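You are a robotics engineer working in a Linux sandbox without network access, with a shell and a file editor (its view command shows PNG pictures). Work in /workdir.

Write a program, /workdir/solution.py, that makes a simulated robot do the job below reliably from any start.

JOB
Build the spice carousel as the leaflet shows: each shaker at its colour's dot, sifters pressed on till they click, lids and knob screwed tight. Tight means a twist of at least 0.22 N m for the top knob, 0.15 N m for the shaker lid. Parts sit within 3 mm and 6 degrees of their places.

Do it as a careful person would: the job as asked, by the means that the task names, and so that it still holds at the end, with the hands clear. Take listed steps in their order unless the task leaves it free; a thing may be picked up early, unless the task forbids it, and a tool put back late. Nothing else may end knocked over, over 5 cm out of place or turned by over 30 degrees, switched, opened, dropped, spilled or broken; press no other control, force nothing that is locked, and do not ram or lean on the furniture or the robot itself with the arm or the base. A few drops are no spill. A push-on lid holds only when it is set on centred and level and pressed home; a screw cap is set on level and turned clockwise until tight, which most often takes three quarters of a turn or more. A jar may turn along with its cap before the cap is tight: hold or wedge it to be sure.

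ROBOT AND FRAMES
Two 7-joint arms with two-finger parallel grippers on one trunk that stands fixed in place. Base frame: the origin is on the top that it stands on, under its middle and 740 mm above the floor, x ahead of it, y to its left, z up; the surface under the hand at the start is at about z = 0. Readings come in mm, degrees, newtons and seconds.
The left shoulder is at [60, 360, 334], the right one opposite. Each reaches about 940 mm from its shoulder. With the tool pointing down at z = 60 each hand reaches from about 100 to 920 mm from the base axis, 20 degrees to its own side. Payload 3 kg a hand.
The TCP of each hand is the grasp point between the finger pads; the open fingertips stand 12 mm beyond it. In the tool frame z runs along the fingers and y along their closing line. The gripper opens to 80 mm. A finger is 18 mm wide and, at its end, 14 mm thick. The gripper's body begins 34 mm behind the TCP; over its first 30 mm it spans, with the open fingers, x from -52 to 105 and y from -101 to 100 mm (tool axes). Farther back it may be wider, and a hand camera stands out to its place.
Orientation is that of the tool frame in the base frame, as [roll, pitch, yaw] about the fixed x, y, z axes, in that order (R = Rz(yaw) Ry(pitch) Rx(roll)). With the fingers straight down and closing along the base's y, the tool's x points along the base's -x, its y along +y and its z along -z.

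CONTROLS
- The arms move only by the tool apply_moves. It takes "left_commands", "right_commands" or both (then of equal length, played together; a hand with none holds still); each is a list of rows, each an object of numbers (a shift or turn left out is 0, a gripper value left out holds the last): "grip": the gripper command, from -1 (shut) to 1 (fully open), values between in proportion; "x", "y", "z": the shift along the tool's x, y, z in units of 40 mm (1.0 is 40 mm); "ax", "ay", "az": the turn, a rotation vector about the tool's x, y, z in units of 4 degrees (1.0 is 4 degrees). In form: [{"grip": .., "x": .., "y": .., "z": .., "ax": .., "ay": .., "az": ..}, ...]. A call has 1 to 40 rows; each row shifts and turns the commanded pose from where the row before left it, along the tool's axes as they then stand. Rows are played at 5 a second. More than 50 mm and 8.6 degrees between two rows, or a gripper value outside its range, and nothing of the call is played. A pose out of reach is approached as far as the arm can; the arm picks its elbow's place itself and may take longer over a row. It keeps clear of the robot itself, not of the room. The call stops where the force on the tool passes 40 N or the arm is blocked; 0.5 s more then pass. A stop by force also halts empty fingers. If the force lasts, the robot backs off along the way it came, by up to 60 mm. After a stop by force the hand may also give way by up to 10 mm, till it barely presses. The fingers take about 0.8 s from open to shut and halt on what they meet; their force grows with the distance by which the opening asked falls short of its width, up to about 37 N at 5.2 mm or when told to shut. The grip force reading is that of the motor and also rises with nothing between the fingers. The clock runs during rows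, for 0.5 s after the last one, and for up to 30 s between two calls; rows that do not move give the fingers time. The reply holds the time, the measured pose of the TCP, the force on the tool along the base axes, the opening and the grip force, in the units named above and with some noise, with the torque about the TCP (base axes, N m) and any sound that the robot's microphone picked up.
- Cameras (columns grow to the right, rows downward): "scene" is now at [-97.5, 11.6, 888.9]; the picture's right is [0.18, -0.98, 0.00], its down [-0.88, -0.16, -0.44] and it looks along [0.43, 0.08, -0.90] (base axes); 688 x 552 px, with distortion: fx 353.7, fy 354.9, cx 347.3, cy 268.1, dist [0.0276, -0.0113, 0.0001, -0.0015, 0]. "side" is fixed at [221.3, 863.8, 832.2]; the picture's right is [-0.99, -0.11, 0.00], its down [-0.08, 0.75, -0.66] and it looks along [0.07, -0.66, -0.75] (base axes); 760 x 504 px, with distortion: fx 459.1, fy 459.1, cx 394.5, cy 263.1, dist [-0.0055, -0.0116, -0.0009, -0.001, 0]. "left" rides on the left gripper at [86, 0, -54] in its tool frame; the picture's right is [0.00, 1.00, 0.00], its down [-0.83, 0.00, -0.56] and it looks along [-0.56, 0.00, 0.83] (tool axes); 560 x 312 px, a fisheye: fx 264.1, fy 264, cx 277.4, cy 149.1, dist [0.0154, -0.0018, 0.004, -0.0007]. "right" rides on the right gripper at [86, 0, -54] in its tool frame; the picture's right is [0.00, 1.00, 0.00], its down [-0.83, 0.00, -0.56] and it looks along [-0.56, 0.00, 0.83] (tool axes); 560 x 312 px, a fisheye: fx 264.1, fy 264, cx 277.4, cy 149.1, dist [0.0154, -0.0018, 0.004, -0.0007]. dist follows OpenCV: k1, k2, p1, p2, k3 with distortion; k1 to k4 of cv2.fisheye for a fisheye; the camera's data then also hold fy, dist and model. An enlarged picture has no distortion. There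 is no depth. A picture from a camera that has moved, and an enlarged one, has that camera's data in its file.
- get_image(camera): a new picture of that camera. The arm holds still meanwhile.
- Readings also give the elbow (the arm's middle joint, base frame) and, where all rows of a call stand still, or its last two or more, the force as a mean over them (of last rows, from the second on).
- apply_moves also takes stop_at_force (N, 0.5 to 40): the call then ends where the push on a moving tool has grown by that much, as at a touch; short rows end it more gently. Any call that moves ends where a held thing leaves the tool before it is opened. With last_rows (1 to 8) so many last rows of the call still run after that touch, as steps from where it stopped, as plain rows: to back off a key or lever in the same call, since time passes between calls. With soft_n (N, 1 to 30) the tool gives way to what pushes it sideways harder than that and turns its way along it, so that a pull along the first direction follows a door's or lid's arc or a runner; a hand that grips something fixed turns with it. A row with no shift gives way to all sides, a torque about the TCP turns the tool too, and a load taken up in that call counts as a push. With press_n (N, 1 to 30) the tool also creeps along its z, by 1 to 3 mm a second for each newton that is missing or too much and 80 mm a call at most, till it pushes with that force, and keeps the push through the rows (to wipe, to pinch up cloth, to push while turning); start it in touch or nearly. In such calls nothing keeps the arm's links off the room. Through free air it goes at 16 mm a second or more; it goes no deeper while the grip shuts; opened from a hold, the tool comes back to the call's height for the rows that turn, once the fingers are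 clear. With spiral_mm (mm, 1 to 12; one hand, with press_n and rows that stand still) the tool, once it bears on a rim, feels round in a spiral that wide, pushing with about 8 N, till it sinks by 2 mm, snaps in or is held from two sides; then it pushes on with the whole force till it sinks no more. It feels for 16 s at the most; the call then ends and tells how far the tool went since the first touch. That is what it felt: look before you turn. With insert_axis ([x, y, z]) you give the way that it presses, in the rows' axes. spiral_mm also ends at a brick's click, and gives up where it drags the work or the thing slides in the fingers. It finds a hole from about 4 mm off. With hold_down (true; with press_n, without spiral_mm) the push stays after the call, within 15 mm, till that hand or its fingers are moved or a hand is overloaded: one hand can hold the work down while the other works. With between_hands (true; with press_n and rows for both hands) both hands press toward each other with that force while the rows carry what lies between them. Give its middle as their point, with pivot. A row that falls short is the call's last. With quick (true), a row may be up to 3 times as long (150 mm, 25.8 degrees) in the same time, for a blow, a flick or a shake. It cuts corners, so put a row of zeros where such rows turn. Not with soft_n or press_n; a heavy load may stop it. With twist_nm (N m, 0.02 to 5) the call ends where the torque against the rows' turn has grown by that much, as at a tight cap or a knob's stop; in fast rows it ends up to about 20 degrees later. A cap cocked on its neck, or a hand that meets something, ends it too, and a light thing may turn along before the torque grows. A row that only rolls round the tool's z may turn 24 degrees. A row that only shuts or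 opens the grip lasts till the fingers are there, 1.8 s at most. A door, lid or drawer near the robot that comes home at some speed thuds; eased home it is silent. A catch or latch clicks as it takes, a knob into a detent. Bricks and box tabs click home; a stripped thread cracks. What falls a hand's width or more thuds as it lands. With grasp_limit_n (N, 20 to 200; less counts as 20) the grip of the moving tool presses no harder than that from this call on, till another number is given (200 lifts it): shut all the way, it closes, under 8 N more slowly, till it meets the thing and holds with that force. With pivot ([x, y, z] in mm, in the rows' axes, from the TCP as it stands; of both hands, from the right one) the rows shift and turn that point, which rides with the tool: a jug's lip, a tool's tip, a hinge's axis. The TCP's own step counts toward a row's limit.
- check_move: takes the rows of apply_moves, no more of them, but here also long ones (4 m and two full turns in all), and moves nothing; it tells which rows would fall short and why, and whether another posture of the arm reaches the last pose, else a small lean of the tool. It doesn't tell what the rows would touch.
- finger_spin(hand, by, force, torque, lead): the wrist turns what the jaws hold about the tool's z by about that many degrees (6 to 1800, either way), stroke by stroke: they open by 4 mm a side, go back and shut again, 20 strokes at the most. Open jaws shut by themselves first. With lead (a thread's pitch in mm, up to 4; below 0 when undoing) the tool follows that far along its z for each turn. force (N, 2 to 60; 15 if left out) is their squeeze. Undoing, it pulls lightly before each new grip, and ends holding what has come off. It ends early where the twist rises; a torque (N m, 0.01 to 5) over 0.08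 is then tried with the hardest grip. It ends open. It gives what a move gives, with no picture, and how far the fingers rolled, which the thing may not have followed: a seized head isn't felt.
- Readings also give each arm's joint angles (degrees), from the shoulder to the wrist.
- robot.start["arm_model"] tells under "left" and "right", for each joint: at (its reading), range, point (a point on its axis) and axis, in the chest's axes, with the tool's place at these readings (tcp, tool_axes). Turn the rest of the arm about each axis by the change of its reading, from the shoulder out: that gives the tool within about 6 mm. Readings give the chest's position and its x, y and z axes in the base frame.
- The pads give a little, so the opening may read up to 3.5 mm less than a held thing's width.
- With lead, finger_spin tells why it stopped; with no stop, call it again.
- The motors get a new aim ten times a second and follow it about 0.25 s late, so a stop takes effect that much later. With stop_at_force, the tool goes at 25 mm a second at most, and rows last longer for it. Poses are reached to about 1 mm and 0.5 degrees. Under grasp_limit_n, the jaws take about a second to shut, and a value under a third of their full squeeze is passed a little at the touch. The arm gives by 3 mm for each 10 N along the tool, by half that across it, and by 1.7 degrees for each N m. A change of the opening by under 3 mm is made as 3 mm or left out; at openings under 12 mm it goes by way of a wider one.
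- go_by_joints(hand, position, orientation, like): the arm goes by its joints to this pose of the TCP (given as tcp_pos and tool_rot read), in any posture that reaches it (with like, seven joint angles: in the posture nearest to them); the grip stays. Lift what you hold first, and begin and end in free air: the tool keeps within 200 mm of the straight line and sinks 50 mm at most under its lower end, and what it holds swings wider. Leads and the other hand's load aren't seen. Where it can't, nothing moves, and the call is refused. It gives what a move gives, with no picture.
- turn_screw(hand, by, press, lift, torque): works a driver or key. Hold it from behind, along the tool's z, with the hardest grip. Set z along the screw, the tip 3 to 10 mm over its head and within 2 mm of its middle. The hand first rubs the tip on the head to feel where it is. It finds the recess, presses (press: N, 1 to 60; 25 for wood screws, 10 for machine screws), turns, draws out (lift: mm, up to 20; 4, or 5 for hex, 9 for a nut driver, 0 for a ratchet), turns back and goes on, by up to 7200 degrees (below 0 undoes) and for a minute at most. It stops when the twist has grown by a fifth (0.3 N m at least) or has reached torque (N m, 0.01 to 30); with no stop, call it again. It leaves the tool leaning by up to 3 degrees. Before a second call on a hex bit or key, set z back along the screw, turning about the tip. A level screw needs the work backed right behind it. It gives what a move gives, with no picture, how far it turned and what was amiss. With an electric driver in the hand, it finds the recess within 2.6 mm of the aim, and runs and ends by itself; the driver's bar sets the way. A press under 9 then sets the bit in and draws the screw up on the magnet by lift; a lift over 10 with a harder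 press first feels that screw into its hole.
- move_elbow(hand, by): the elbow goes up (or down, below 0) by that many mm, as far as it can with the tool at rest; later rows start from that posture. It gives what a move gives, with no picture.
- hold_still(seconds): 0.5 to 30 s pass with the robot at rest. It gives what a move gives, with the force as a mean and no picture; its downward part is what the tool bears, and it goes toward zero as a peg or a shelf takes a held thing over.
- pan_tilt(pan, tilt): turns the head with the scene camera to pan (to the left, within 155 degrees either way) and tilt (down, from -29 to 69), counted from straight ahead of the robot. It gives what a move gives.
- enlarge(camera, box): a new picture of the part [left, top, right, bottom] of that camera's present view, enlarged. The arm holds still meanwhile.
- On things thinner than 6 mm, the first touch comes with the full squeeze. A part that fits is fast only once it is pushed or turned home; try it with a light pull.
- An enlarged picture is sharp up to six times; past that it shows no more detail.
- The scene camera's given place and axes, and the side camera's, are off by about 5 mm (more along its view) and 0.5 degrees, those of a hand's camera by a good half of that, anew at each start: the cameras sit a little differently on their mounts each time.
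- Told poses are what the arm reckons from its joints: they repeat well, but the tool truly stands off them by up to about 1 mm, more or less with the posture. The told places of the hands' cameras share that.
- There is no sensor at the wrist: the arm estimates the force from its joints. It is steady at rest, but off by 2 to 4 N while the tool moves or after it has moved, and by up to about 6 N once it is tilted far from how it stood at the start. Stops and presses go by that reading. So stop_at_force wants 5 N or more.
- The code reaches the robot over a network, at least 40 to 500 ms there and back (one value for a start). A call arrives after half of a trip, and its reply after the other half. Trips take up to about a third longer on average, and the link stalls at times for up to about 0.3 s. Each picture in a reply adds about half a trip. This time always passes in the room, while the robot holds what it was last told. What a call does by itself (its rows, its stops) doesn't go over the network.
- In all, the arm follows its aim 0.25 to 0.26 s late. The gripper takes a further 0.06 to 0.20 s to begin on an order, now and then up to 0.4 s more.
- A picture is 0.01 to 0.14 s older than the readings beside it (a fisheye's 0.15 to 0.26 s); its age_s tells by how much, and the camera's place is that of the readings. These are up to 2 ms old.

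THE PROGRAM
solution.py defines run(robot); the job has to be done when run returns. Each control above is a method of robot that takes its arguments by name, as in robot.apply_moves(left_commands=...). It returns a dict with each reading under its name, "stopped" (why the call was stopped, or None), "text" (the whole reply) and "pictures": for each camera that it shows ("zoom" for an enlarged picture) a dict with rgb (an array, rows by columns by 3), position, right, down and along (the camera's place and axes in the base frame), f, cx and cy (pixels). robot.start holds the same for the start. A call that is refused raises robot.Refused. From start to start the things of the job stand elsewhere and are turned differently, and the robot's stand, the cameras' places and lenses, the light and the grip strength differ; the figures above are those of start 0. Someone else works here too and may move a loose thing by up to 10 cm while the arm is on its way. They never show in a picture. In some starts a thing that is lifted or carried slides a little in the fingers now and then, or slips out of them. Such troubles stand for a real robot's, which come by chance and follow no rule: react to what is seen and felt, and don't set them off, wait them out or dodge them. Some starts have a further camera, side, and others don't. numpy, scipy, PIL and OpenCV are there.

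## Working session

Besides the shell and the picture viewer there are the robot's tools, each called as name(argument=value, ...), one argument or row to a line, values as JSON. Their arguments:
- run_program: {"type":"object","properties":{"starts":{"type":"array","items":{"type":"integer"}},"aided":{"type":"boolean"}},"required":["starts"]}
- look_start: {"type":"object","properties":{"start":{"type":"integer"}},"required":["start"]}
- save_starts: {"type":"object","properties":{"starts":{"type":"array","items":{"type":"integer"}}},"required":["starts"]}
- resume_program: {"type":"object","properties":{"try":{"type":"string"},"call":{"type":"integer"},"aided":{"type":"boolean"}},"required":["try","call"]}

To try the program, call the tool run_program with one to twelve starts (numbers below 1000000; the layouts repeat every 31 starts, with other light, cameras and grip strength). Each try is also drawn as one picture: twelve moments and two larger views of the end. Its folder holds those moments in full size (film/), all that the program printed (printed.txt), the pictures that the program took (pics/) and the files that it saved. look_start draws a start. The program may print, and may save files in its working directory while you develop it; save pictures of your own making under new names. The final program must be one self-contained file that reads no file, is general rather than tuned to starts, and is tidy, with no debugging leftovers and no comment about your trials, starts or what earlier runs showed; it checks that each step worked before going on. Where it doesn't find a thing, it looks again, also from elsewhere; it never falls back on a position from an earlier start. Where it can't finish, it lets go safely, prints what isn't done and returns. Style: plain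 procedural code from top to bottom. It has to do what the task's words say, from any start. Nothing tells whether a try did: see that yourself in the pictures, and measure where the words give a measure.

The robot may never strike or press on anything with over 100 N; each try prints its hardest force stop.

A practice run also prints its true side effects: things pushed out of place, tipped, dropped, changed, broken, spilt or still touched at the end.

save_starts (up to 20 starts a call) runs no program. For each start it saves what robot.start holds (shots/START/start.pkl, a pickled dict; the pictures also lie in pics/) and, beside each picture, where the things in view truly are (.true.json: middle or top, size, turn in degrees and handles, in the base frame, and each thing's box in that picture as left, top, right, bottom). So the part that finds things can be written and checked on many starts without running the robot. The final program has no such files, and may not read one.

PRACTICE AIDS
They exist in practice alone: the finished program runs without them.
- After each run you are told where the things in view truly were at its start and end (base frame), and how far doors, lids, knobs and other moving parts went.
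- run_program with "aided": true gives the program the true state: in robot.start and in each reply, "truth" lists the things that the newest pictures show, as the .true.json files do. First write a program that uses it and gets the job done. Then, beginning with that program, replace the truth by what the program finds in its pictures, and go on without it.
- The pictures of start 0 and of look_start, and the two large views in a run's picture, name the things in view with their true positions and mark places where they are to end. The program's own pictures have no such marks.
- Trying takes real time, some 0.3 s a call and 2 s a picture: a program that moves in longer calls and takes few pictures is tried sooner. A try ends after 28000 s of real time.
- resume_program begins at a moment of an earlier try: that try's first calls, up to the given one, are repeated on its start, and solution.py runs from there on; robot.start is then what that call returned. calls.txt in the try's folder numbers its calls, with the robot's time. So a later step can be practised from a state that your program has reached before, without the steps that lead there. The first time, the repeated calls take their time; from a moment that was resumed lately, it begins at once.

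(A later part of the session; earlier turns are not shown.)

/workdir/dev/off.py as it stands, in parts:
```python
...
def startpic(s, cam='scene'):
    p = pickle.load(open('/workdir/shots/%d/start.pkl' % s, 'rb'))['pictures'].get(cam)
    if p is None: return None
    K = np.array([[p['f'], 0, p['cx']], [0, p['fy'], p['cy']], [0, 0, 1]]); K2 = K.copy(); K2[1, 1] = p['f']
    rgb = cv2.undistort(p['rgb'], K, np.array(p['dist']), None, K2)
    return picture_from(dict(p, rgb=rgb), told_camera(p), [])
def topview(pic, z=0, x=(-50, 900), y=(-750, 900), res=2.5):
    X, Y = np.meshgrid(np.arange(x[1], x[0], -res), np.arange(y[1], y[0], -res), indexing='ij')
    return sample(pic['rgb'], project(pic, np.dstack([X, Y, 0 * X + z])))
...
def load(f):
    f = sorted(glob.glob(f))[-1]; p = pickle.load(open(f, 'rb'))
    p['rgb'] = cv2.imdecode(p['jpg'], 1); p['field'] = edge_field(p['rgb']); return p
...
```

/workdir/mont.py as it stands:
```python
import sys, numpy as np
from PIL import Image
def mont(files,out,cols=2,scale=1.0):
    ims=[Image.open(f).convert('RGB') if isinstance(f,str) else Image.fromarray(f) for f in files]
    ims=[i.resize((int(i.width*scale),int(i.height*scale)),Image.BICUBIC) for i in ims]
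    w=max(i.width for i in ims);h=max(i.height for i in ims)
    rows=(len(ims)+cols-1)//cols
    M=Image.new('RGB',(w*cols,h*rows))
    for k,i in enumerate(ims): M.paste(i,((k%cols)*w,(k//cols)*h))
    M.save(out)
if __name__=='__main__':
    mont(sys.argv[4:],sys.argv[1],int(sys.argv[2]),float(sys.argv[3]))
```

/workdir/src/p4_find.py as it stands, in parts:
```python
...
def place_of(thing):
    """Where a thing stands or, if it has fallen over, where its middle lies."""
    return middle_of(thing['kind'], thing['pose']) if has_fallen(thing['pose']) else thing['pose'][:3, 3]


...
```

resume_program(
  try="028_start9",
  call=424,
)

```text
start 9: the program ran to its end; ended at 1071 s after 99 calls; force stops 0; side effects: none; picture: runs/030_start9/film.png
truly, at the start (base frame, mm): carousel foot middle [320.0, 190.0, 79.0], turned -90.0 degrees; glide ring middle [179.0, 145.0, 5.0], turned 32.0 degrees; jar rack middle [344.0, 452.0, 31.0], turned 140.0 degrees; handle sleeve middle [187.0, 266.0, 30.0], turned -134.0 degrees; cumin shaker middle [382.0, -223.0, 42.0], turned -79.0 degrees; chilli shaker middle [456.0, 74.0, 42.0], turned 110.0 degrees; garlic shaker middle [549.0, -289.0, 42.0], turned 96.0 degrees; oregano shaker middle [456.0, -34.0, 42.0], turned 161.0 degrees; paprika shaker middle [450.0, -159.0, 42.0], turned 105.0 degrees; top knob middle [474.0, 213.0, 12.0], turned -6.0 degrees; sifter middle [163.0, 62.0, 5.0], turned -3.0 degrees; shaker lid middle [336.0, 29.0, 12.0], turned -37.0 degrees; sifter middle [259.0, -41.0, 5.0], turned 116.0 degrees; shaker lid middle [361.0, -50.0, 12.0], turned 79.0 degrees; sifter middle [133.0, -129.0, 5.0], turned -91.0 degrees; shaker lid middle [330.0, -123.0, 12.0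], turned -110.0 degrees
truly, at the end (base frame, mm): carousel foot middle [340.0, 200.0, 79.0], turned -91.0 degrees; glide ring middle [341.0, 200.0, 18.0], turned 31.0 degrees; jar rack middle [341.0, 200.0, 54.0], turned 151.0 degrees; handle sleeve middle [341.0, 200.0, 115.0], turned -147.0 degrees; cumin shaker middle [382.0, -223.0, 42.0], turned -79.0 degrees; chilli shaker middle [296.0, 250.0, 70.0], turned 42.0 degrees; garlic shaker middle [549.0, -289.0, 42.0], turned 96.0 degrees; oregano shaker middle [349.0, 135.0, 70.0], turned -84.0 degrees; paprika shaker middle [406.0, 188.0, 70.0], turned 168.0 degrees; top knob middle [340.0, 200.0, 157.0], turned -59.0 degrees; sifter middle [163.0, 62.0, 5.0], turned -3.0 degrees; shaker lid middle [336.0, 29.0, 12.0], turned -37.0 degrees; sifter middle [259.0, -41.0, 5.0], turned 116.0 degrees; shaker lid middle [361.0, -50.0, 12.0], turned 79.0 degrees; sifter middle [133.0, -129.0, 5.0], turned -91.0 degrees; shaker lid middle [330.0, -123.0, 12.0], turned -110.0 degrees
876 s: the shaker has slipped out of the fingers
not done: 2 x shaker
not done: 5 x sifter
not done: 5 x lid
```

```bash
cd /workdir && cut -c1-230 runs/030_start9/log.txt | head -80
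```

```text
 847.6 c424  next_part =========== shaker
 855.4 c429   take_in -> e094 shaker(456,-34) shaker(451,-160) lid(330,-123) lid(361,-50) lid(355,21) sifter(258,-41) | 15 loose
 860.9 c432   locate -> e095 shaker (455.7 -34.5 0.8 y-20.6 t0.0) was (456.4 -34.2 -1.2 y-19.4 t0.0) w 0.76
 860.9 c432   spice_of -> oregano [0.17, 0.62, 0.08]
 860.9 c432   plan_carry -> shaker [456.4 -34.2  -1.2] ('right', '(456.4 -34.2 78.2 h210.6 l12.0)', '(347.5 134.7 29.3 y-83.3 t0.0)')
 860.9 c432  take right shaker
 866.9 c435   locate -> e096 shaker (456.3 -33.7 0.3 y-20.1 t0.0) was (456.4 -34.2 -1.2 y-19.4 t0.0) w 0.73
 873.4 c438   fit_in_hand -> e097 shaker reach 3 shift [ 0.1 -0.1 -0.8] turn [ 0.1  0.1 -0.7] w 0.67
 873.4 c438  take -> (456.3 -33.8 78.6 h210.5 l11.9) F[-0.8, -1.7, 3.1] M[0.22, -0.13, 0.07] gap 34.9
 873.4 c438  bring right
 876.0 c439     . row 5 (right hand): the held thing left the tool  (445.0 -40.5 147.0 h210.6 l12.0) F [-1.1, 0.4, 0.6] M [0.06, -0.19, -0.13] gap 0.0
 876.0 c439   !! bring Setback('the shaker has slipped out of the fingers')
 876.0 c439  recover 
 876.0 c439   lose_sight_of shaker [445.2 -40.4  68.4]
 879.1 c441  find_carousel 
 883.9 c444   locate -> e098 rack (341.0 199.8 22.5 y-11.3 t0.0) was (339.8 200.4 23.3 y-11.3 t0.0) w 0.89
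 883.9 c444  next_part =========== shaker
 889.5 c447   scan_fallen ['shaker'] [('shaker', array([490., -77.,  23.]), -70, 628)]
 889.5 c447   take_in -> e099 shaker(450,-189) lid(330,-123) lid(361,-50) lid(354,21) sifter(258,-41) shaker(490,-77) | 15 loose
 904.2 c450   scan_fallen ['shaker'] [('shaker', array([490., -77.,  22.]), -70, 620)]
 904.2 c450   take_in -> e100 shaker(449,-189) lid(339,-122) lid(376,-55) lid(348,22) shaker(490,-77) | 15 loose
 904.2 c450   set_aside shaker (475.6 -38.2 22.5 y25.2 t90.0)
 904.2 c450    plan_carry -> shaker [490.1 -77.1  22.5] ('right', '(502.9 -111.8 27.3 h-69.7 l12.0)', '(440.0 -100.0 0.0 y0.0 t0.0)')
 904.2 c450    take right shaker
 930.9 c453     locate -> e101 shaker (475.3 -37.9 22.4 y-160.2 t90.0) was (475.6 -38.2 22.5 y25.2 t90.0) w 0.74
 937.3 c456     fit_in_hand -> e102 shaker reach 3 shift [-1.9  0.4 -0.1] turn [ 1.1 -0.7 -0.2] w 0.48
 937.3 c456    take -> (502.6 -111.1 27.3 h-69.6 l11.9) F[-1.6, -1.0, 4.6] M[0.13, -0.3, 0.02] gap 35.0
 939.7 c457    put_down right [ 440. -100.]
 945.2 c459     swing_to odd (434.9 -98.4 257.9 h-30.5 l-78.8) [ 44.   1.  15. 146. -84.  81. -33.]
 948.5 c461     fit_in_hand -> e103 shaker reach 2 shift [1.8 0.3 1. ] turn [-0.4  1.8  0.1] w 0.55
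 957.2 c463       . row 4 (right hand): touch  (435.9 -97.8 78.7 h-30.3 l-77.4) F [-1.1, -2.0, 2.8] M [0.39, 0.23, 0.09] gap 35.0
 966.2 c469   take_in -> e104 shaker(441,-100) shaker(450,-189) shaker(383,-224) lid(329,-123) lid(360,-50) lid(335,29) lid(308,-204) sifter(219,-107) | 15 loose
 969.2 c471   take_in -> e105 shaker(441,-100) shaker(449,-189) shaker(382,-224) lid(329,-123) lid(360,-50) lid(335,29) lid(308,-204) sifter(219,-107) | 15 loose
 975.2 c474   locate -> e106 shaker (441.2 -99.8 0.6 y-7.9 t0.0) was (440.8 -100.0 -1.0 y-10.2 t0.0) w 0.74
 975.2 c474   spice_of -> oregano [0.19, 0.63, 0.05]
 975.2 c474   plan_carry -> shaker [ 440.8 -100.    -1. ] ('right', '(440.8 -100.0 78.2 h209.8 l12.0)', '(348.6 134.1 29.3 y-83.3 t0.0)')
 975.2 c474  take right shaker
 982.8 c477   locate -> e107 shaker (441.2 -99.7 0.7 y-10.4 t0.0) was (440.8 -100.0 -1.0 y-10.2 t0.0) w 0.76
 989.3 c480   fit_in_hand -> e108 shaker reach 3 shift [-0.5 -0.4 -0.7] turn [ 0.3 -0.2 -0.3] w 0.69
 989.3 c480  take -> (441.4 -99.4 78.1 h210.0 l12.2) F[-2.1, 1.4, 2.9] M[-0.08, -0.12, -0.22] gap 34.9
 989.3 c480  bring right
1000.0 c485   locate -> e109 rack (340.6 200.1 23.5 y-11.3 t0.0) was (341.0 199.8 23.3 y-11.3 t0.0) w 0.78
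1000.0 c486   fit_in_hand -> e110 shaker reach 2 shift [ 0.2 -0.2  0.4] turn [0.2 0.2 0.5] w 0.70
1005.1 c488   fit_in_hand -> e111 shaker reach 2 shift [0.1 0.3 0. ] turn [-0.2 -0.  -0. ] w 0.67
1010.3 c490   lower_onto -> True over -1.1 (348.2 135.0 106.8 h-42.9 l12.4) F[-2.0, 0.2, 7.4] M[-0.16, -0.2, -0.12] gap 34.9
1010.3 c490  bring -> stroke 0 over -1.1 off [-0.2  0.2] (348.2 135.0 106.8 h-42.9 l12.4) F[-2.0, 0.2, 7.4] M[-0.16, -0.2, -0.12] gap 34.9 J [ 53.  24.   5. 124.  19.  32. -96.]
1013.4 c493  locate -> e112 shaker (349.0 134.4 30.0 y-83.1 t0.0) was (348.3 134.5 29.3 y-83.3 t0.0) w 0.78
1013.4 c493  next_part =========== shaker
1020.2 c497   take_in -> e113 shaker(449,-188) shaker(383,-223) shaker(550,-290) lid(378,-348) lid(361,-49) lid(344,15) | 14 loose
1026.1 c500   locate -> e114 shaker (449.5 -188.1 0.2 y-15.5 t0.0) was (449.2 -188.2 -0.7 y-16.9 t0.0) w 0.75
1026.1 c500   spice_of -> paprika [0.97, 0.51, 0.04]
1026.1 c500   plan_carry -> shaker [ 449.2 -188.2   -0.7] ('right', '(449.2 -188.2 78.2 h243.1 l12.0)', '(405.4 187.2 29.3 y-11.3 t0.0)')
1026.1 c500  take right shaker
1032.1 c503   locate -> e115 shaker (449.1 -188.1 0.7 y-16.8 t0.0) was (449.2 -188.2 -0.7 y-16.9 t0.0) w 0.80
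1038.5 c506   fit_in_hand -> e116 shaker reach 3 shift [-0.3  0.3 -0.6] turn [-0.2  0.2 -0.4] w 0.71
1038.5 c506  take -> (449.0 -187.8 78.0 h243.1 l12.0) F[-0.9, -1.0, 3.2] M[0.18, 0.02, -0.05] gap 34.7
1038.5 c506  bring right
1048.7 c511   locate -> e117 rack (340.4 200.3 23.1 y-11.3 t0.0) was (340.6 200.1 23.3 y-11.3 t0.0) w 0.76
1048.7 c512   fit_in_hand -> e118 shaker reach 2 shift [-0.9 -0.   0.4] turn [-0.  -0.4 -0.2] w 0.73
1053.8 c514   fit_in_hand -> e119 shaker reach 2 shift [ 0.2  0.5 -0.3] turn [-0.2 -0.2  0.1] w 0.69
1058.8 c516   lower_onto -> True over -0.1 (404.6 187.9 107.1 h-21.9 l11.2) F[-3.2, 0.9, 5.2] M[-0.05, -0.3, -0.01] gap 34.7
1058.8 c516  bring -> stroke 0 over -0.1 off [-0.1  0.3] (404.6 187.9 107.1 h-21.9 l11.2) F[-3.2, 0.9, 5.2] M[-0.05, -0.3, -0.01] gap 34.7 J [  53.   35.    3.  103.   13.   45. -112.]
1061.9 c519  locate -> e120 shaker (406.3 187.4 30.1 y-11.7 t0.0) was (405.2 187.3 29.3 y-11.3 t0.0) w 0.78
1061.9 c519  recover 
1070.8 c523  END cpu 40 [('foot', None, '(340.9 200.7 0.0 y-0.8 t0.0)'), ('ring', None, '(340.9 200.7 14.3 y-0.8 t0.0)'), ('rack', None, '(340.4 200.3 23.3 y-11.3 t0.0)'), ('sleeve', None, '(340.6 200.8 84.4 y-11.3 t0.0)'), ('knob
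```

```bash
cd /workdir && dev/show 030_start9 94 100 102 103
```

```text
(no output)
```

View /workdir/v/a.png

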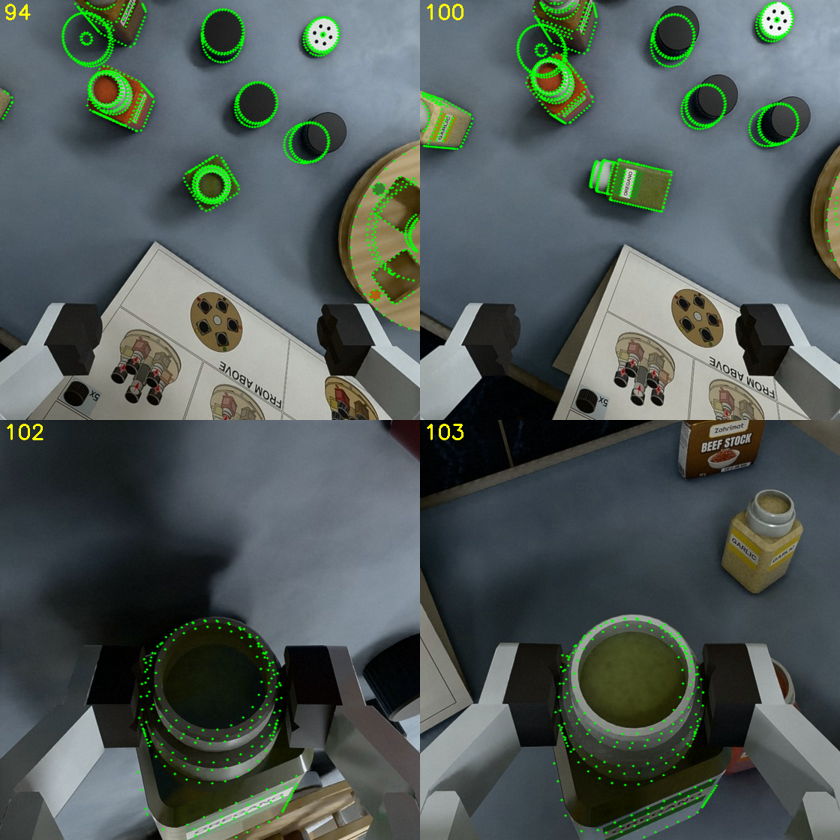

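```bash
cd /workdir && cat > /tmp/t7.py <<'EOF'
exec(open('/workdir/dev/off.py').read())
st=pickle.load(open('/workdir/runs/028_start9/state_c0424.pkl','rb'))
for t in st[0]:
    if not t['fitted']: print(t['kind'],place_of(t).round(),round(t['blur']),t['seen'])
ims=[]
import os
for s in sorted(map(int,os.listdir('/workdir/shots')))[:16]:
    p=startpic(s); ims.append(topview(p,0,(-50,850),(-750,900),3.5))
mont(ims,'/workdir/v/a.png',4,1)
EOF
python3 /tmp/t7.py; grep -a "ring(3[0-9][0-9],-" runs/028_start9/log.txt | head -3 | cut -c1-200; ls shots
```

```text
ring [ 424. -237.   -0.] 1525 11.6
sifter [ 197. -269.    0.] 1133 11.6
shaker [ 551. -288.    1.] 1384 11.6
lid [ 380. -347.    1.] 1265 11.6
shaker [ 451. -158.    1.] 1270 11.6
shaker [ 384. -223.   -0.] 477 81.5
lid [ 331. -121.    1.] 408 81.5
lid [ 310. -203.   -0.] 511 81.5
sifter [ 219. -107.    0.] 441 139.7
sifter [ 134. -129.    0.] 464 139.7
sifter [259. -41.   0.] 468 386.6
sifter [163.  63.   1.] 474 488.6
shaker [457. -34.  -1.] 370 807.3
lid [335.  29.   1.] 458 807.3
lid [361. -50.   0.] 461 807.3
0
1
10
11
12
13
14
15
2
3
4
5
6
7
8
9
```

View /workdir/v/a.png

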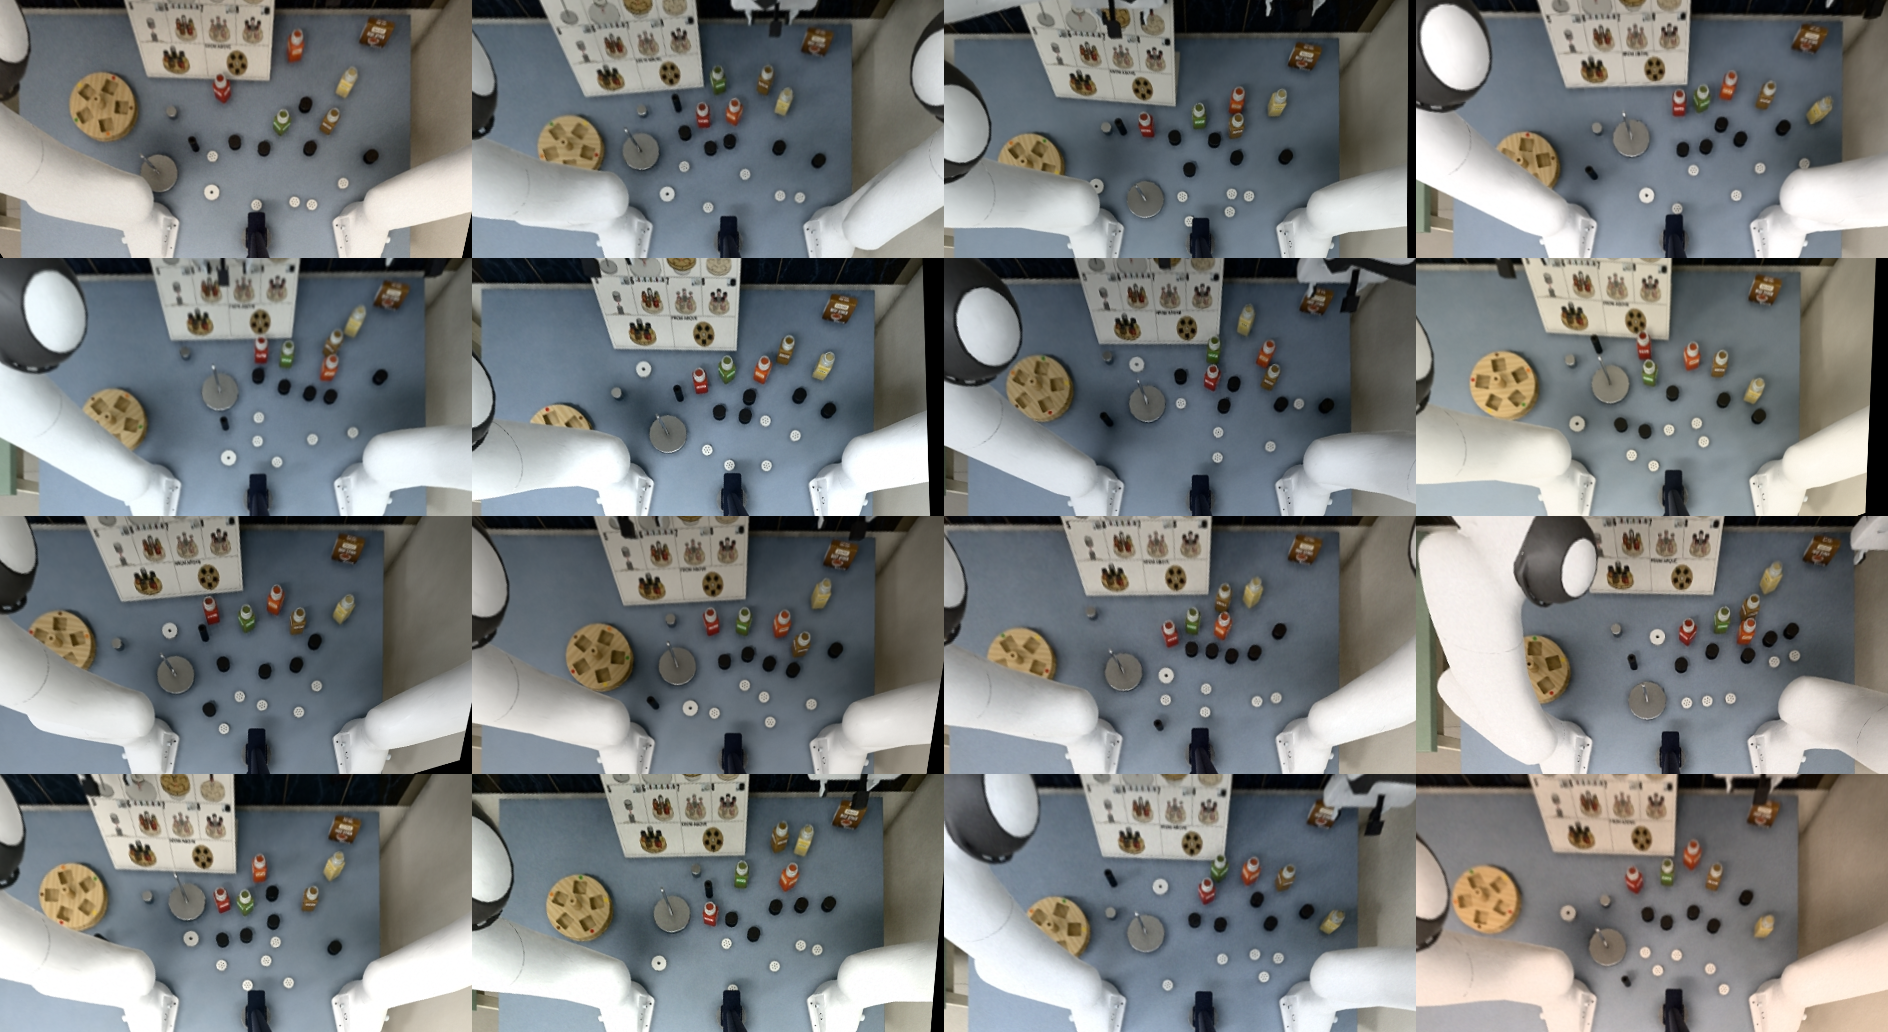

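```bash
cd /workdir && cat > /tmp/t8.py <<'EOF'
exec(open('/workdir/dev/off.py').read())
ims=[]
fs=sorted(glob.glob('/workdir/runs/028_*/e*_overview.pkl'))+sorted(glob.glob('/workdir/runs/026_*/e*_overview.pkl'))
for f in fs:
    p=load(f); ims.append(p['rgb'])
print(fs)
mont(ims,'/workdir/v/a.png',4,0.68)
EOF
python3 /tmp/t8.py
```

```text
['/workdir/runs/028_start1/e028_overview.pkl', '/workdir/runs/028_start10/e027_overview.pkl', '/workdir/runs/028_start13/e029_overview.pkl', '/workdir/runs/028_start2/e027_overview.pkl', '/workdir/runs/028_start4/e027_overview.pkl', '/workdir/runs/028_start5/e027_overview.pkl', '/workdir/runs/028_start7/e028_overview.pkl', '/workdir/runs/028_start9/e027_overview.pkl', '/workdir/runs/026_start0/e027_overview.pkl', '/workdir/runs/026_start13/e029_overview.pkl', '/workdir/runs/026_start2/e027_overview.pkl', '/workdir/runs/026_start3/e035_overview.pkl']
```

View /workdir/v/a.png

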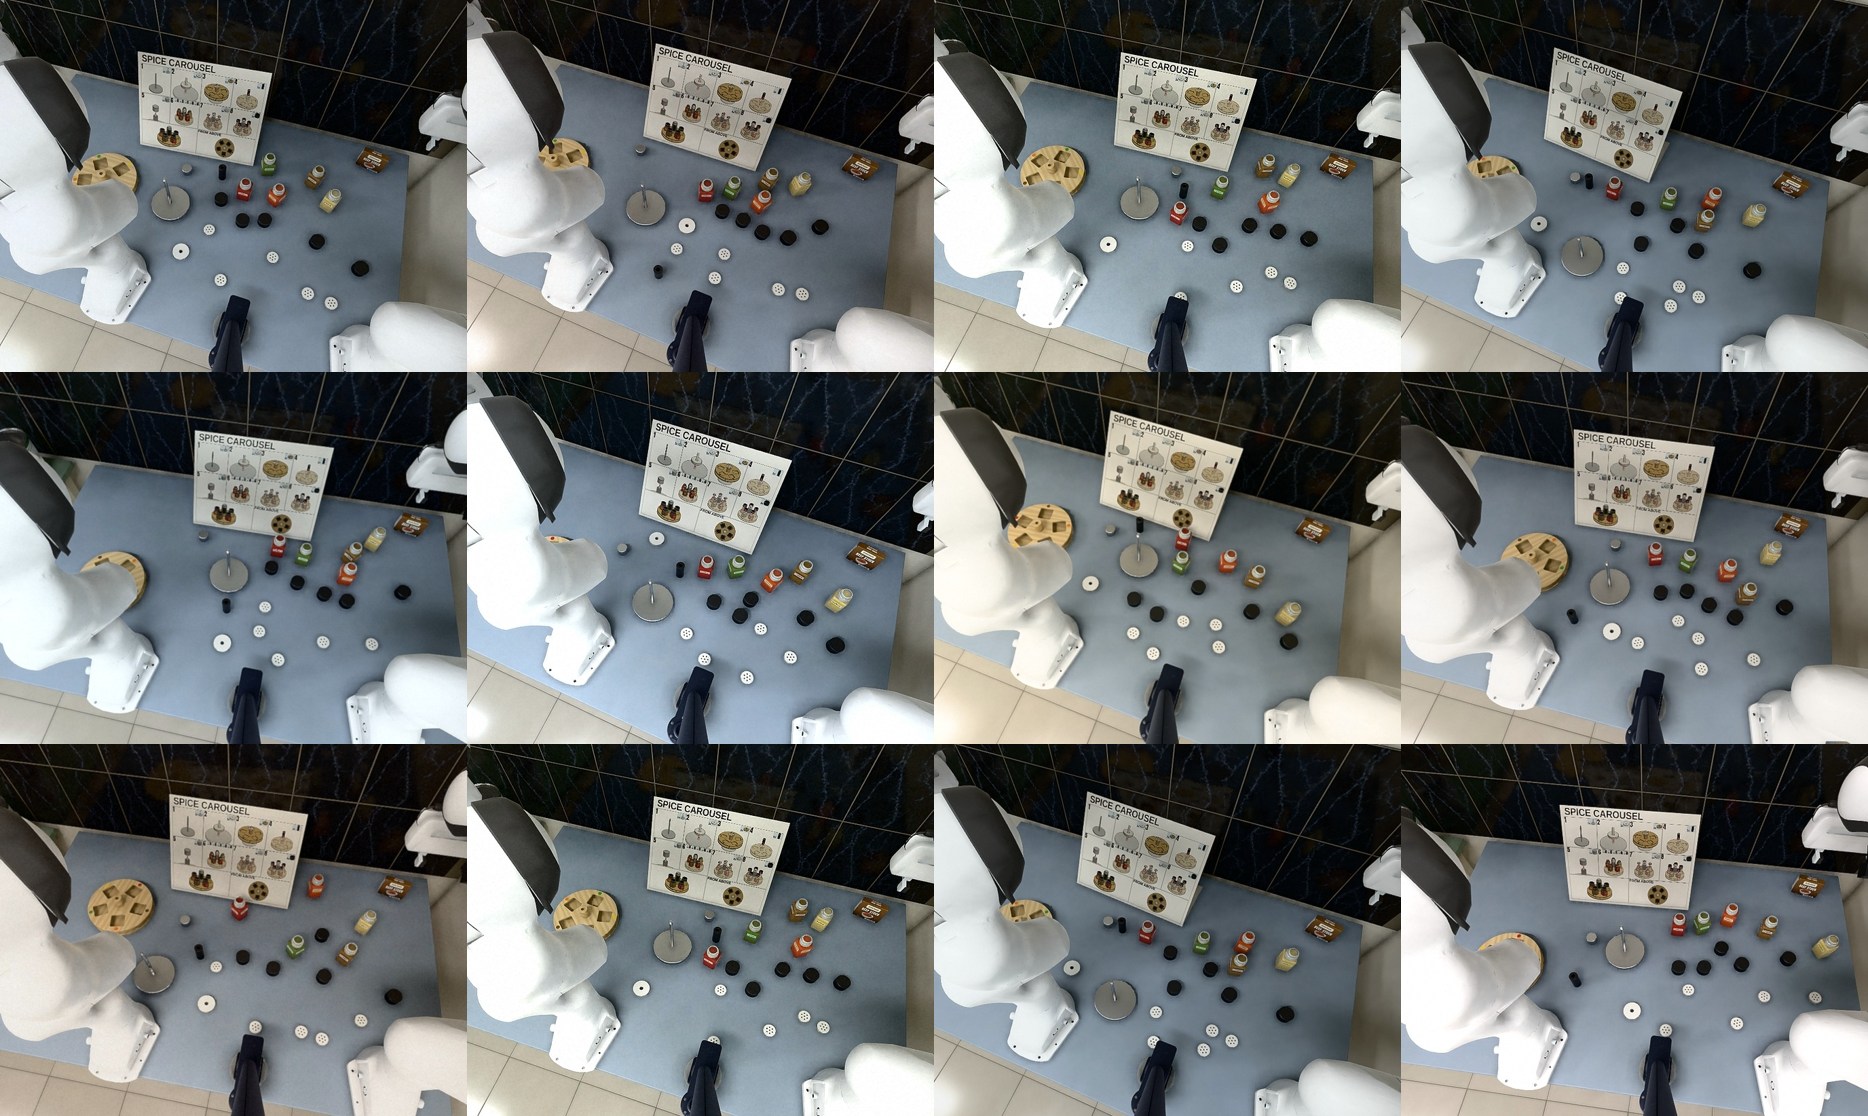

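```bash
cd /workdir && wc -l src/* && cat src/p0* src/p1*
```

```text
  103 src/p0_head.py
  152 src/p1_geom.py
  187 src/p2_vision.py
  177 src/p3_robot.py
  295 src/p4_find.py
  353 src/p5_plan.py
  273 src/p6_look.py
  279 src/p7_work.py
  243 src/p8_job.py
 2062 total
"""Builds the spice carousel: foot, glide ring, rack, sleeve, knob, shakers, sifters, lids.

Lengths are mm and angles degrees. A pose is a 4 x 4 matrix in the base frame; a part's own
frame lies in the middle of its underside.
"""
import functools
import itertools

import cv2
import numpy as np
from scipy import ndimage
from scipy.optimize import least_squares
from scipy.spatial.transform import Rotation

HANDS = ('left', 'right')

# Each part as upright prisms: (half the straight side, corner radius, bottom, top).
BODY = {
    'foot': [(0, 64, 0, 14.3), (0, 5, 14.3, 143), (0, 4, 143, 156)],
    'ring': [(0, 26, 0, 9)],
    'rack': [(0, 107.8, 0, 30), (0, 15, 30, 62)],
    'sleeve': [(0, 13, 0, 60)],
    'knob': [(0, 17, 0, 24)],
    'shaker': [(15.5, 6.5, 0, 58), (0, 18, 58, 75.5), (0, 15, 75.5, 83)],
    'sifter': [(0, 18, 0, 10)],
    'lid': [(0, 21.8, 0, 24.8)],
}
# Round edges that show in pictures: (radius, height).
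RIMS = {
    'foot': [(63.3, 12.9), (61.5, 14.3), (63.7, 1)],
    'ring': [(26, 8.1), (25.1, 9), (5.3, 8.1), (6.1, 9), (26, 0.7)],
    'rack': [(107.8, 30), (14.9, 61.3), (14.1, 62.1), (5.5, 61.3), (6.3, 62.1)],
    'sleeve': [(13, 59.2), (12.1, 60), (5.5, 59.2), (6.3, 60), (13, 0.7)],
    'knob': [(17, 22.8), (15.7, 24.1), (17, 0.8)],
    'shaker': [(14.9, 82.3), (14.2, 83.1), (12.5, 83.1), (18, 74.7), (16.8, 75.8), (18, 63.2)],
    'sifter': [(18, 8.7), (16.8, 10), (18, 0.5), (2, 10)],
    'lid': [(21.6, 23.9), (20.5, 24.8), (21.8, 0.5)],
}
# Colours on circles round a part's axis: (radius, height, brightness, warmth) against the table's.
# Large parts come first, as a piece of one may look like a small one.
LOOKS = {
    'rack': [(40, 30, (0.6, 2.6), (0.45, 1.3))],
    'foot': [(45, 14.3, (0.6, 2.0), (0.1, 0.45))],
    'shaker': [(6, 76, (0.2, 2.4), (0.45, 4)), (16, 75, (0.6, 3.5), (0.05, 1.2))],
    'ring': [(18, 9, (1.25, 3.5), (0.1, 0.45)), (9, 9, (1.25, 3.5), (0.1, 0.45))],
    'lid': [(14, 24.8, (0, 0.5), (-4, 4))],
    'sleeve': [(9.5, 60, (0, 0.5), (-4, 4))],
    'sifter': [(5, 10, (1.25, 3.5), (0.1, 0.45)), (14.5, 10, (1.25, 3.5), (0.1, 0.45)), (0.3, 10, (0, 1.1), (-4, 4))],
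    'knob': [(10, 24, (0.45, 2.6), (0, 0.5)), (0.3, 24, (0.45, 3), (-0.1, 0.5))],
}
RADIUS = {kind: 1.414 * prisms[0][0] + prisms[0][1] for kind, prisms in BODY.items()}
HEIGHT = {kind: prisms[-1][3] for kind, prisms in BODY.items()}
SYMMETRY = dict.fromkeys(BODY, 0) | {'shaker': 90, 'rack': 72}
# The spices' colours: of a label's bands against its white, and of a dot against the rack's wood.
BANDS = {'paprika': (0.93, 0.5, 0.05), 'oregano': (0.18, 0.6, 0.12), 'garlic': (0.93, 0.81, 0.05),
         'chilli': (0.75, 0.13, 0.08), 'cumin': (0.44, 0.27, 0.08)}
DOTS = {'paprika': (1.11, 0.71, 0.2), 'oregano': (0.29, 0.82, 0.33), 'garlic': (1.15, 1.11, 0.18),
        'chilli': (0.93, 0.29, 0.33), 'cumin': (0.56, 0.42, 0.26)}
COUNT = dict.fromkeys(BODY, 1) | {'shaker': 5, 'sifter': 5, 'lid': 5}

# Where the fingers take each part: (height, width).
GRIP = {'foot': (128, 10), 'ring': (13.5, 51), 'rack': (58, 29.5), 'sleeve': (54, 25), 'knob': (16, 33.5),
        'shaker': (76, 35.5), 'sifter': (14.5, 35.5), 'lid': (22, 43)}
# The parts that can come to lie on their sides, and how far along them the fingers then take them.
LYING_GRIP = {'shaker': 78.5, 'sleeve': 54, 'lid': 29, 'knob': 28.5}
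# The leaflet's steps in their order. For each part: the one that bears it, the height of its seat
# on that, how far above the seat it first meets something, how far above it may be let go, and the
# leans that suit the hand. For threads: pitch, length in degrees, twist to apply, longest stroke.
SLIGHT, OUTWARDS = (0, -12, 12, -25, 25), (12, 20, 28)
ANY_LEAN, RIGHTING = SLIGHT + (-35, 31, -45, 45, -50), (25, 31, -45, -50, 12, -35)
FIT = {
    'ring': dict(on='foot', seat=14.3, meets=142, rests=122, leans=SLIGHT),
    'rack': dict(on='foot', seat=23.3, meets=133, rests=50, leans=SLIGHT),
    'sleeve': dict(on='rack', seat=62, meets=71, rests=0, leans=SLIGHT),
    'knob': dict(on='sleeve', seat=60, meets=11.5, rests=8, leans=(0, 12),
                 pitch=1.25, thread=2160, torque=0.38, stroke=240),
    'shaker': dict(on='rack', seat=6, meets=24, rests=0, leans=OUTWARDS),
    'sifter': dict(on='shaker', seat=75.5, meets=7.5, rests=3, leans=OUTWARDS),
    'lid': dict(on='sifter', seat=-11, meets=21, rests=4.4, leans=OUTWARDS,
                pitch=2.5, thread=540, torque=0.28, stroke=100),
}
POCKET_RADIUS, DOT_RADIUS = 66.1, 98.4
SHOULDER = 63.2                              # of a shaker, below its neck
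LEAFLET_SLOPE = 61
ELBOW_ROOM = 115                             # round a part, within which others may hinder the hand
WRIST_GIVE, ARM_GIVE = 1.7, 0.3              # degrees for each N m, mm for each N
LOWEST_OVER_ROD = 125.5                      # of the TCP, with the palm clear of the rod's tip
TABLE_X, TABLE_Y = (-40, 820), (-700, 900)   # where parts are looked for
PARK = {'left': ((290, 700, 400), 240), 'right': ((430, -330, 400), 180)}

# The hand camera's nominal place in the tool frame.
CAMERA_PLACE, CAMERA_TURN = (86.4, 0, -54.35), (-34.25, 0, 90.08)

bot = {}      # the robot, its newest readings and what is known of the table
hands = {}    # for each hand: its arm, camera, commanded pose and what it holds
things = []   # the parts that have been found
room = []     # fixed obstacles


class Setback(Exception):
    """A step has not worked and has to be tried anew."""


# ---------------------------------------------------------------- geometry

def shift(x=0.0, y=0.0, z=0.0):
    pose = np.eye(4)
    pose[:3, 3] = x, y, z
    return pose


def turn(x=0.0, y=0.0, z=0.0):
    """The pose that turns by this rotation vector."""
    pose = np.eye(4)
    pose[:3, :3] = cv2.Rodrigues(np.radians([x, y, z], dtype=float))[0]
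    return pose


def pose_of(position, angles):
    pose = shift(*position)
    pose[:3, :3] = Rotation.from_euler('xyz', angles, degrees=True).as_matrix()
    return pose


def inverse(pose):
    back = np.eye(4)
    back[:3, :3] = pose[:3, :3].T
    back[:3, 3] = -pose[:3, 3] @ pose[:3, :3]
    return back


def carry(pose, points):
    """Points of the pose's own frame, in the frame that the pose is given in."""
    return np.asarray(points, float) @ pose[:3, :3].T + pose[:3, 3]


def rotation_vector(pose):
    return Rotation.from_matrix(pose[:3, :3]).as_rotvec(degrees=True)


def length(vectors):
    return np.sqrt(np.sum(np.square(vectors), axis=-1))


def unit(vectors):
    return vectors / (length(vectors)[..., None] + 1e-12)


def wrap(angle, period=360):
    return (angle + period / 2) % period - period / 2


def bearing(vector):
    return np.degrees(np.arctan2(vector[1], vector[0]))


def towards(angle):
    """Level unit vectors with these bearings."""
    angle = np.radians(angle)
    return np.stack([np.cos(angle), np.sin(angle), 0 * angle], -1)


def tilt_of(pose):
    return np.degrees(np.arccos(np.clip(pose[2, 2], -1, 1)))


def has_fallen(pose):
    return tilt_of(pose) > 45


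def upright(pose):
    return shift(*pose[:3, 3]) @ turn(z=bearing(pose[:3, 0]))


def middle_of(kind, pose):
    return carry(pose, [0, 0, HEIGHT[kind] / 2])


def lying_pose(kind, point, angle, roll):
    """A part on its side with its middle over the point and its top towards the angle."""
    half, radius = BODY[kind][0][:2]
    axis = shift(*point[:2], radius + half * np.abs(towards(roll)).sum()) @ turn(z=angle) @ turn(y=90)
    return axis @ turn(z=roll) @ shift(z=-HEIGHT[kind] / 2)


def spun(pose, centre, angle):
    """The pose, turned about the vertical through a point."""
    return shift(*centre[:2]) @ turn(z=angle) @ shift(-centre[0], -centre[1]) @ pose


def hand_pose(position, heading, lean=0.0):
    """Fingers down, the camera's side towards the heading and, with lean, lowered."""
    return shift(*position) @ turn(z=heading) @ turn(x=180) @ turn(y=-lean)


def heading_of(pose):
    return bearing(pose[:3, 1]) + 90


def lean_of(pose):
    return np.degrees(np.arctan2(-pose[2, 0], -pose[2, 2]))


def solid(pose, low, high, radius=0.0):
    """A box between two corners, its upright edges rounded outwards by the radius."""
    low, high = np.array(low, float), np.array(high, float)
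    return inverse(pose @ shift(*(low + high) / 2)), np.abs(high - low) / 2, radius


def part_solids(kind, pose):
    return [solid(pose, (-half, -half, bottom), (half, half, top), radius)
            for half, radius, bottom, top in BODY[kind]]


def distance(points, solids):
    """Each point's distance from the nearest solid, negative inside it."""
    nearest = np.full(np.shape(points)[:-1], 1e3)
    for into, half, radius in solids:
        out = np.abs(carry(into, points)) - half
        x, y, z = out[..., 0], out[..., 1], out[..., 2]
        side = np.hypot(np.maximum(x, 0), np.maximum(y, 0)) + np.minimum(np.maximum(x, y), 0) - radius
        away = np.hypot(np.maximum(side, 0), np.maximum(z, 0)) + np.minimum(np.maximum(side, z), 0)
        nearest = np.minimum(nearest, away)
    return nearest


def hand_boxes(gap):
    """The fingers, palm, cable box, camera and wrist as pairs of corners in the tool frame."""
    boxes = [((-23, -101, -46), (23, 101, -34)), ((-30, -101, -105), (30, 101, -46)),
             ((-52, -17, -82), (-30, 17, -45)), ((74, -17, -82), (104, 17, -52)),
             ((88, -17, -52), (96, 17, -50)), ((30, -10, -98), (82, 10, -68)),
             ((-46, -92, -200), (46, 46, -105))]
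    for side in (-1, 1):
        for thick, back, front in ((14, 0, 12), (19, -12, 0), (26, -34, -12)):
            boxes.append(((-9.5, side * gap / 2, back), (9.5, side * (gap / 2 + thick), front)))
    return boxes


def hand_solids(pose, gap):
    return [solid(pose, low, high) for low, high in hand_boxes(gap)]


def outline(half, radius, count):
    """Points and tangents round a square with rounded corners, or round a circle."""
    normal = towards((np.arange(count) + 0.5) * 360 / count)
    points, tangents = radius * normal + half * np.sign(normal), np.cross([0, 0, 1], normal)
    if half:
        sides = towards(np.arange(4) * 90.0).repeat(count, 0)
        along = np.cross([0, 0, 1], sides)
        steps = np.tile(np.linspace(-half, half, count), 4)[:, None]
        points = np.vstack([points, (half + radius) * sides + steps * along])
        tangents = np.vstack([tangents, along])
    return points, tangents
```

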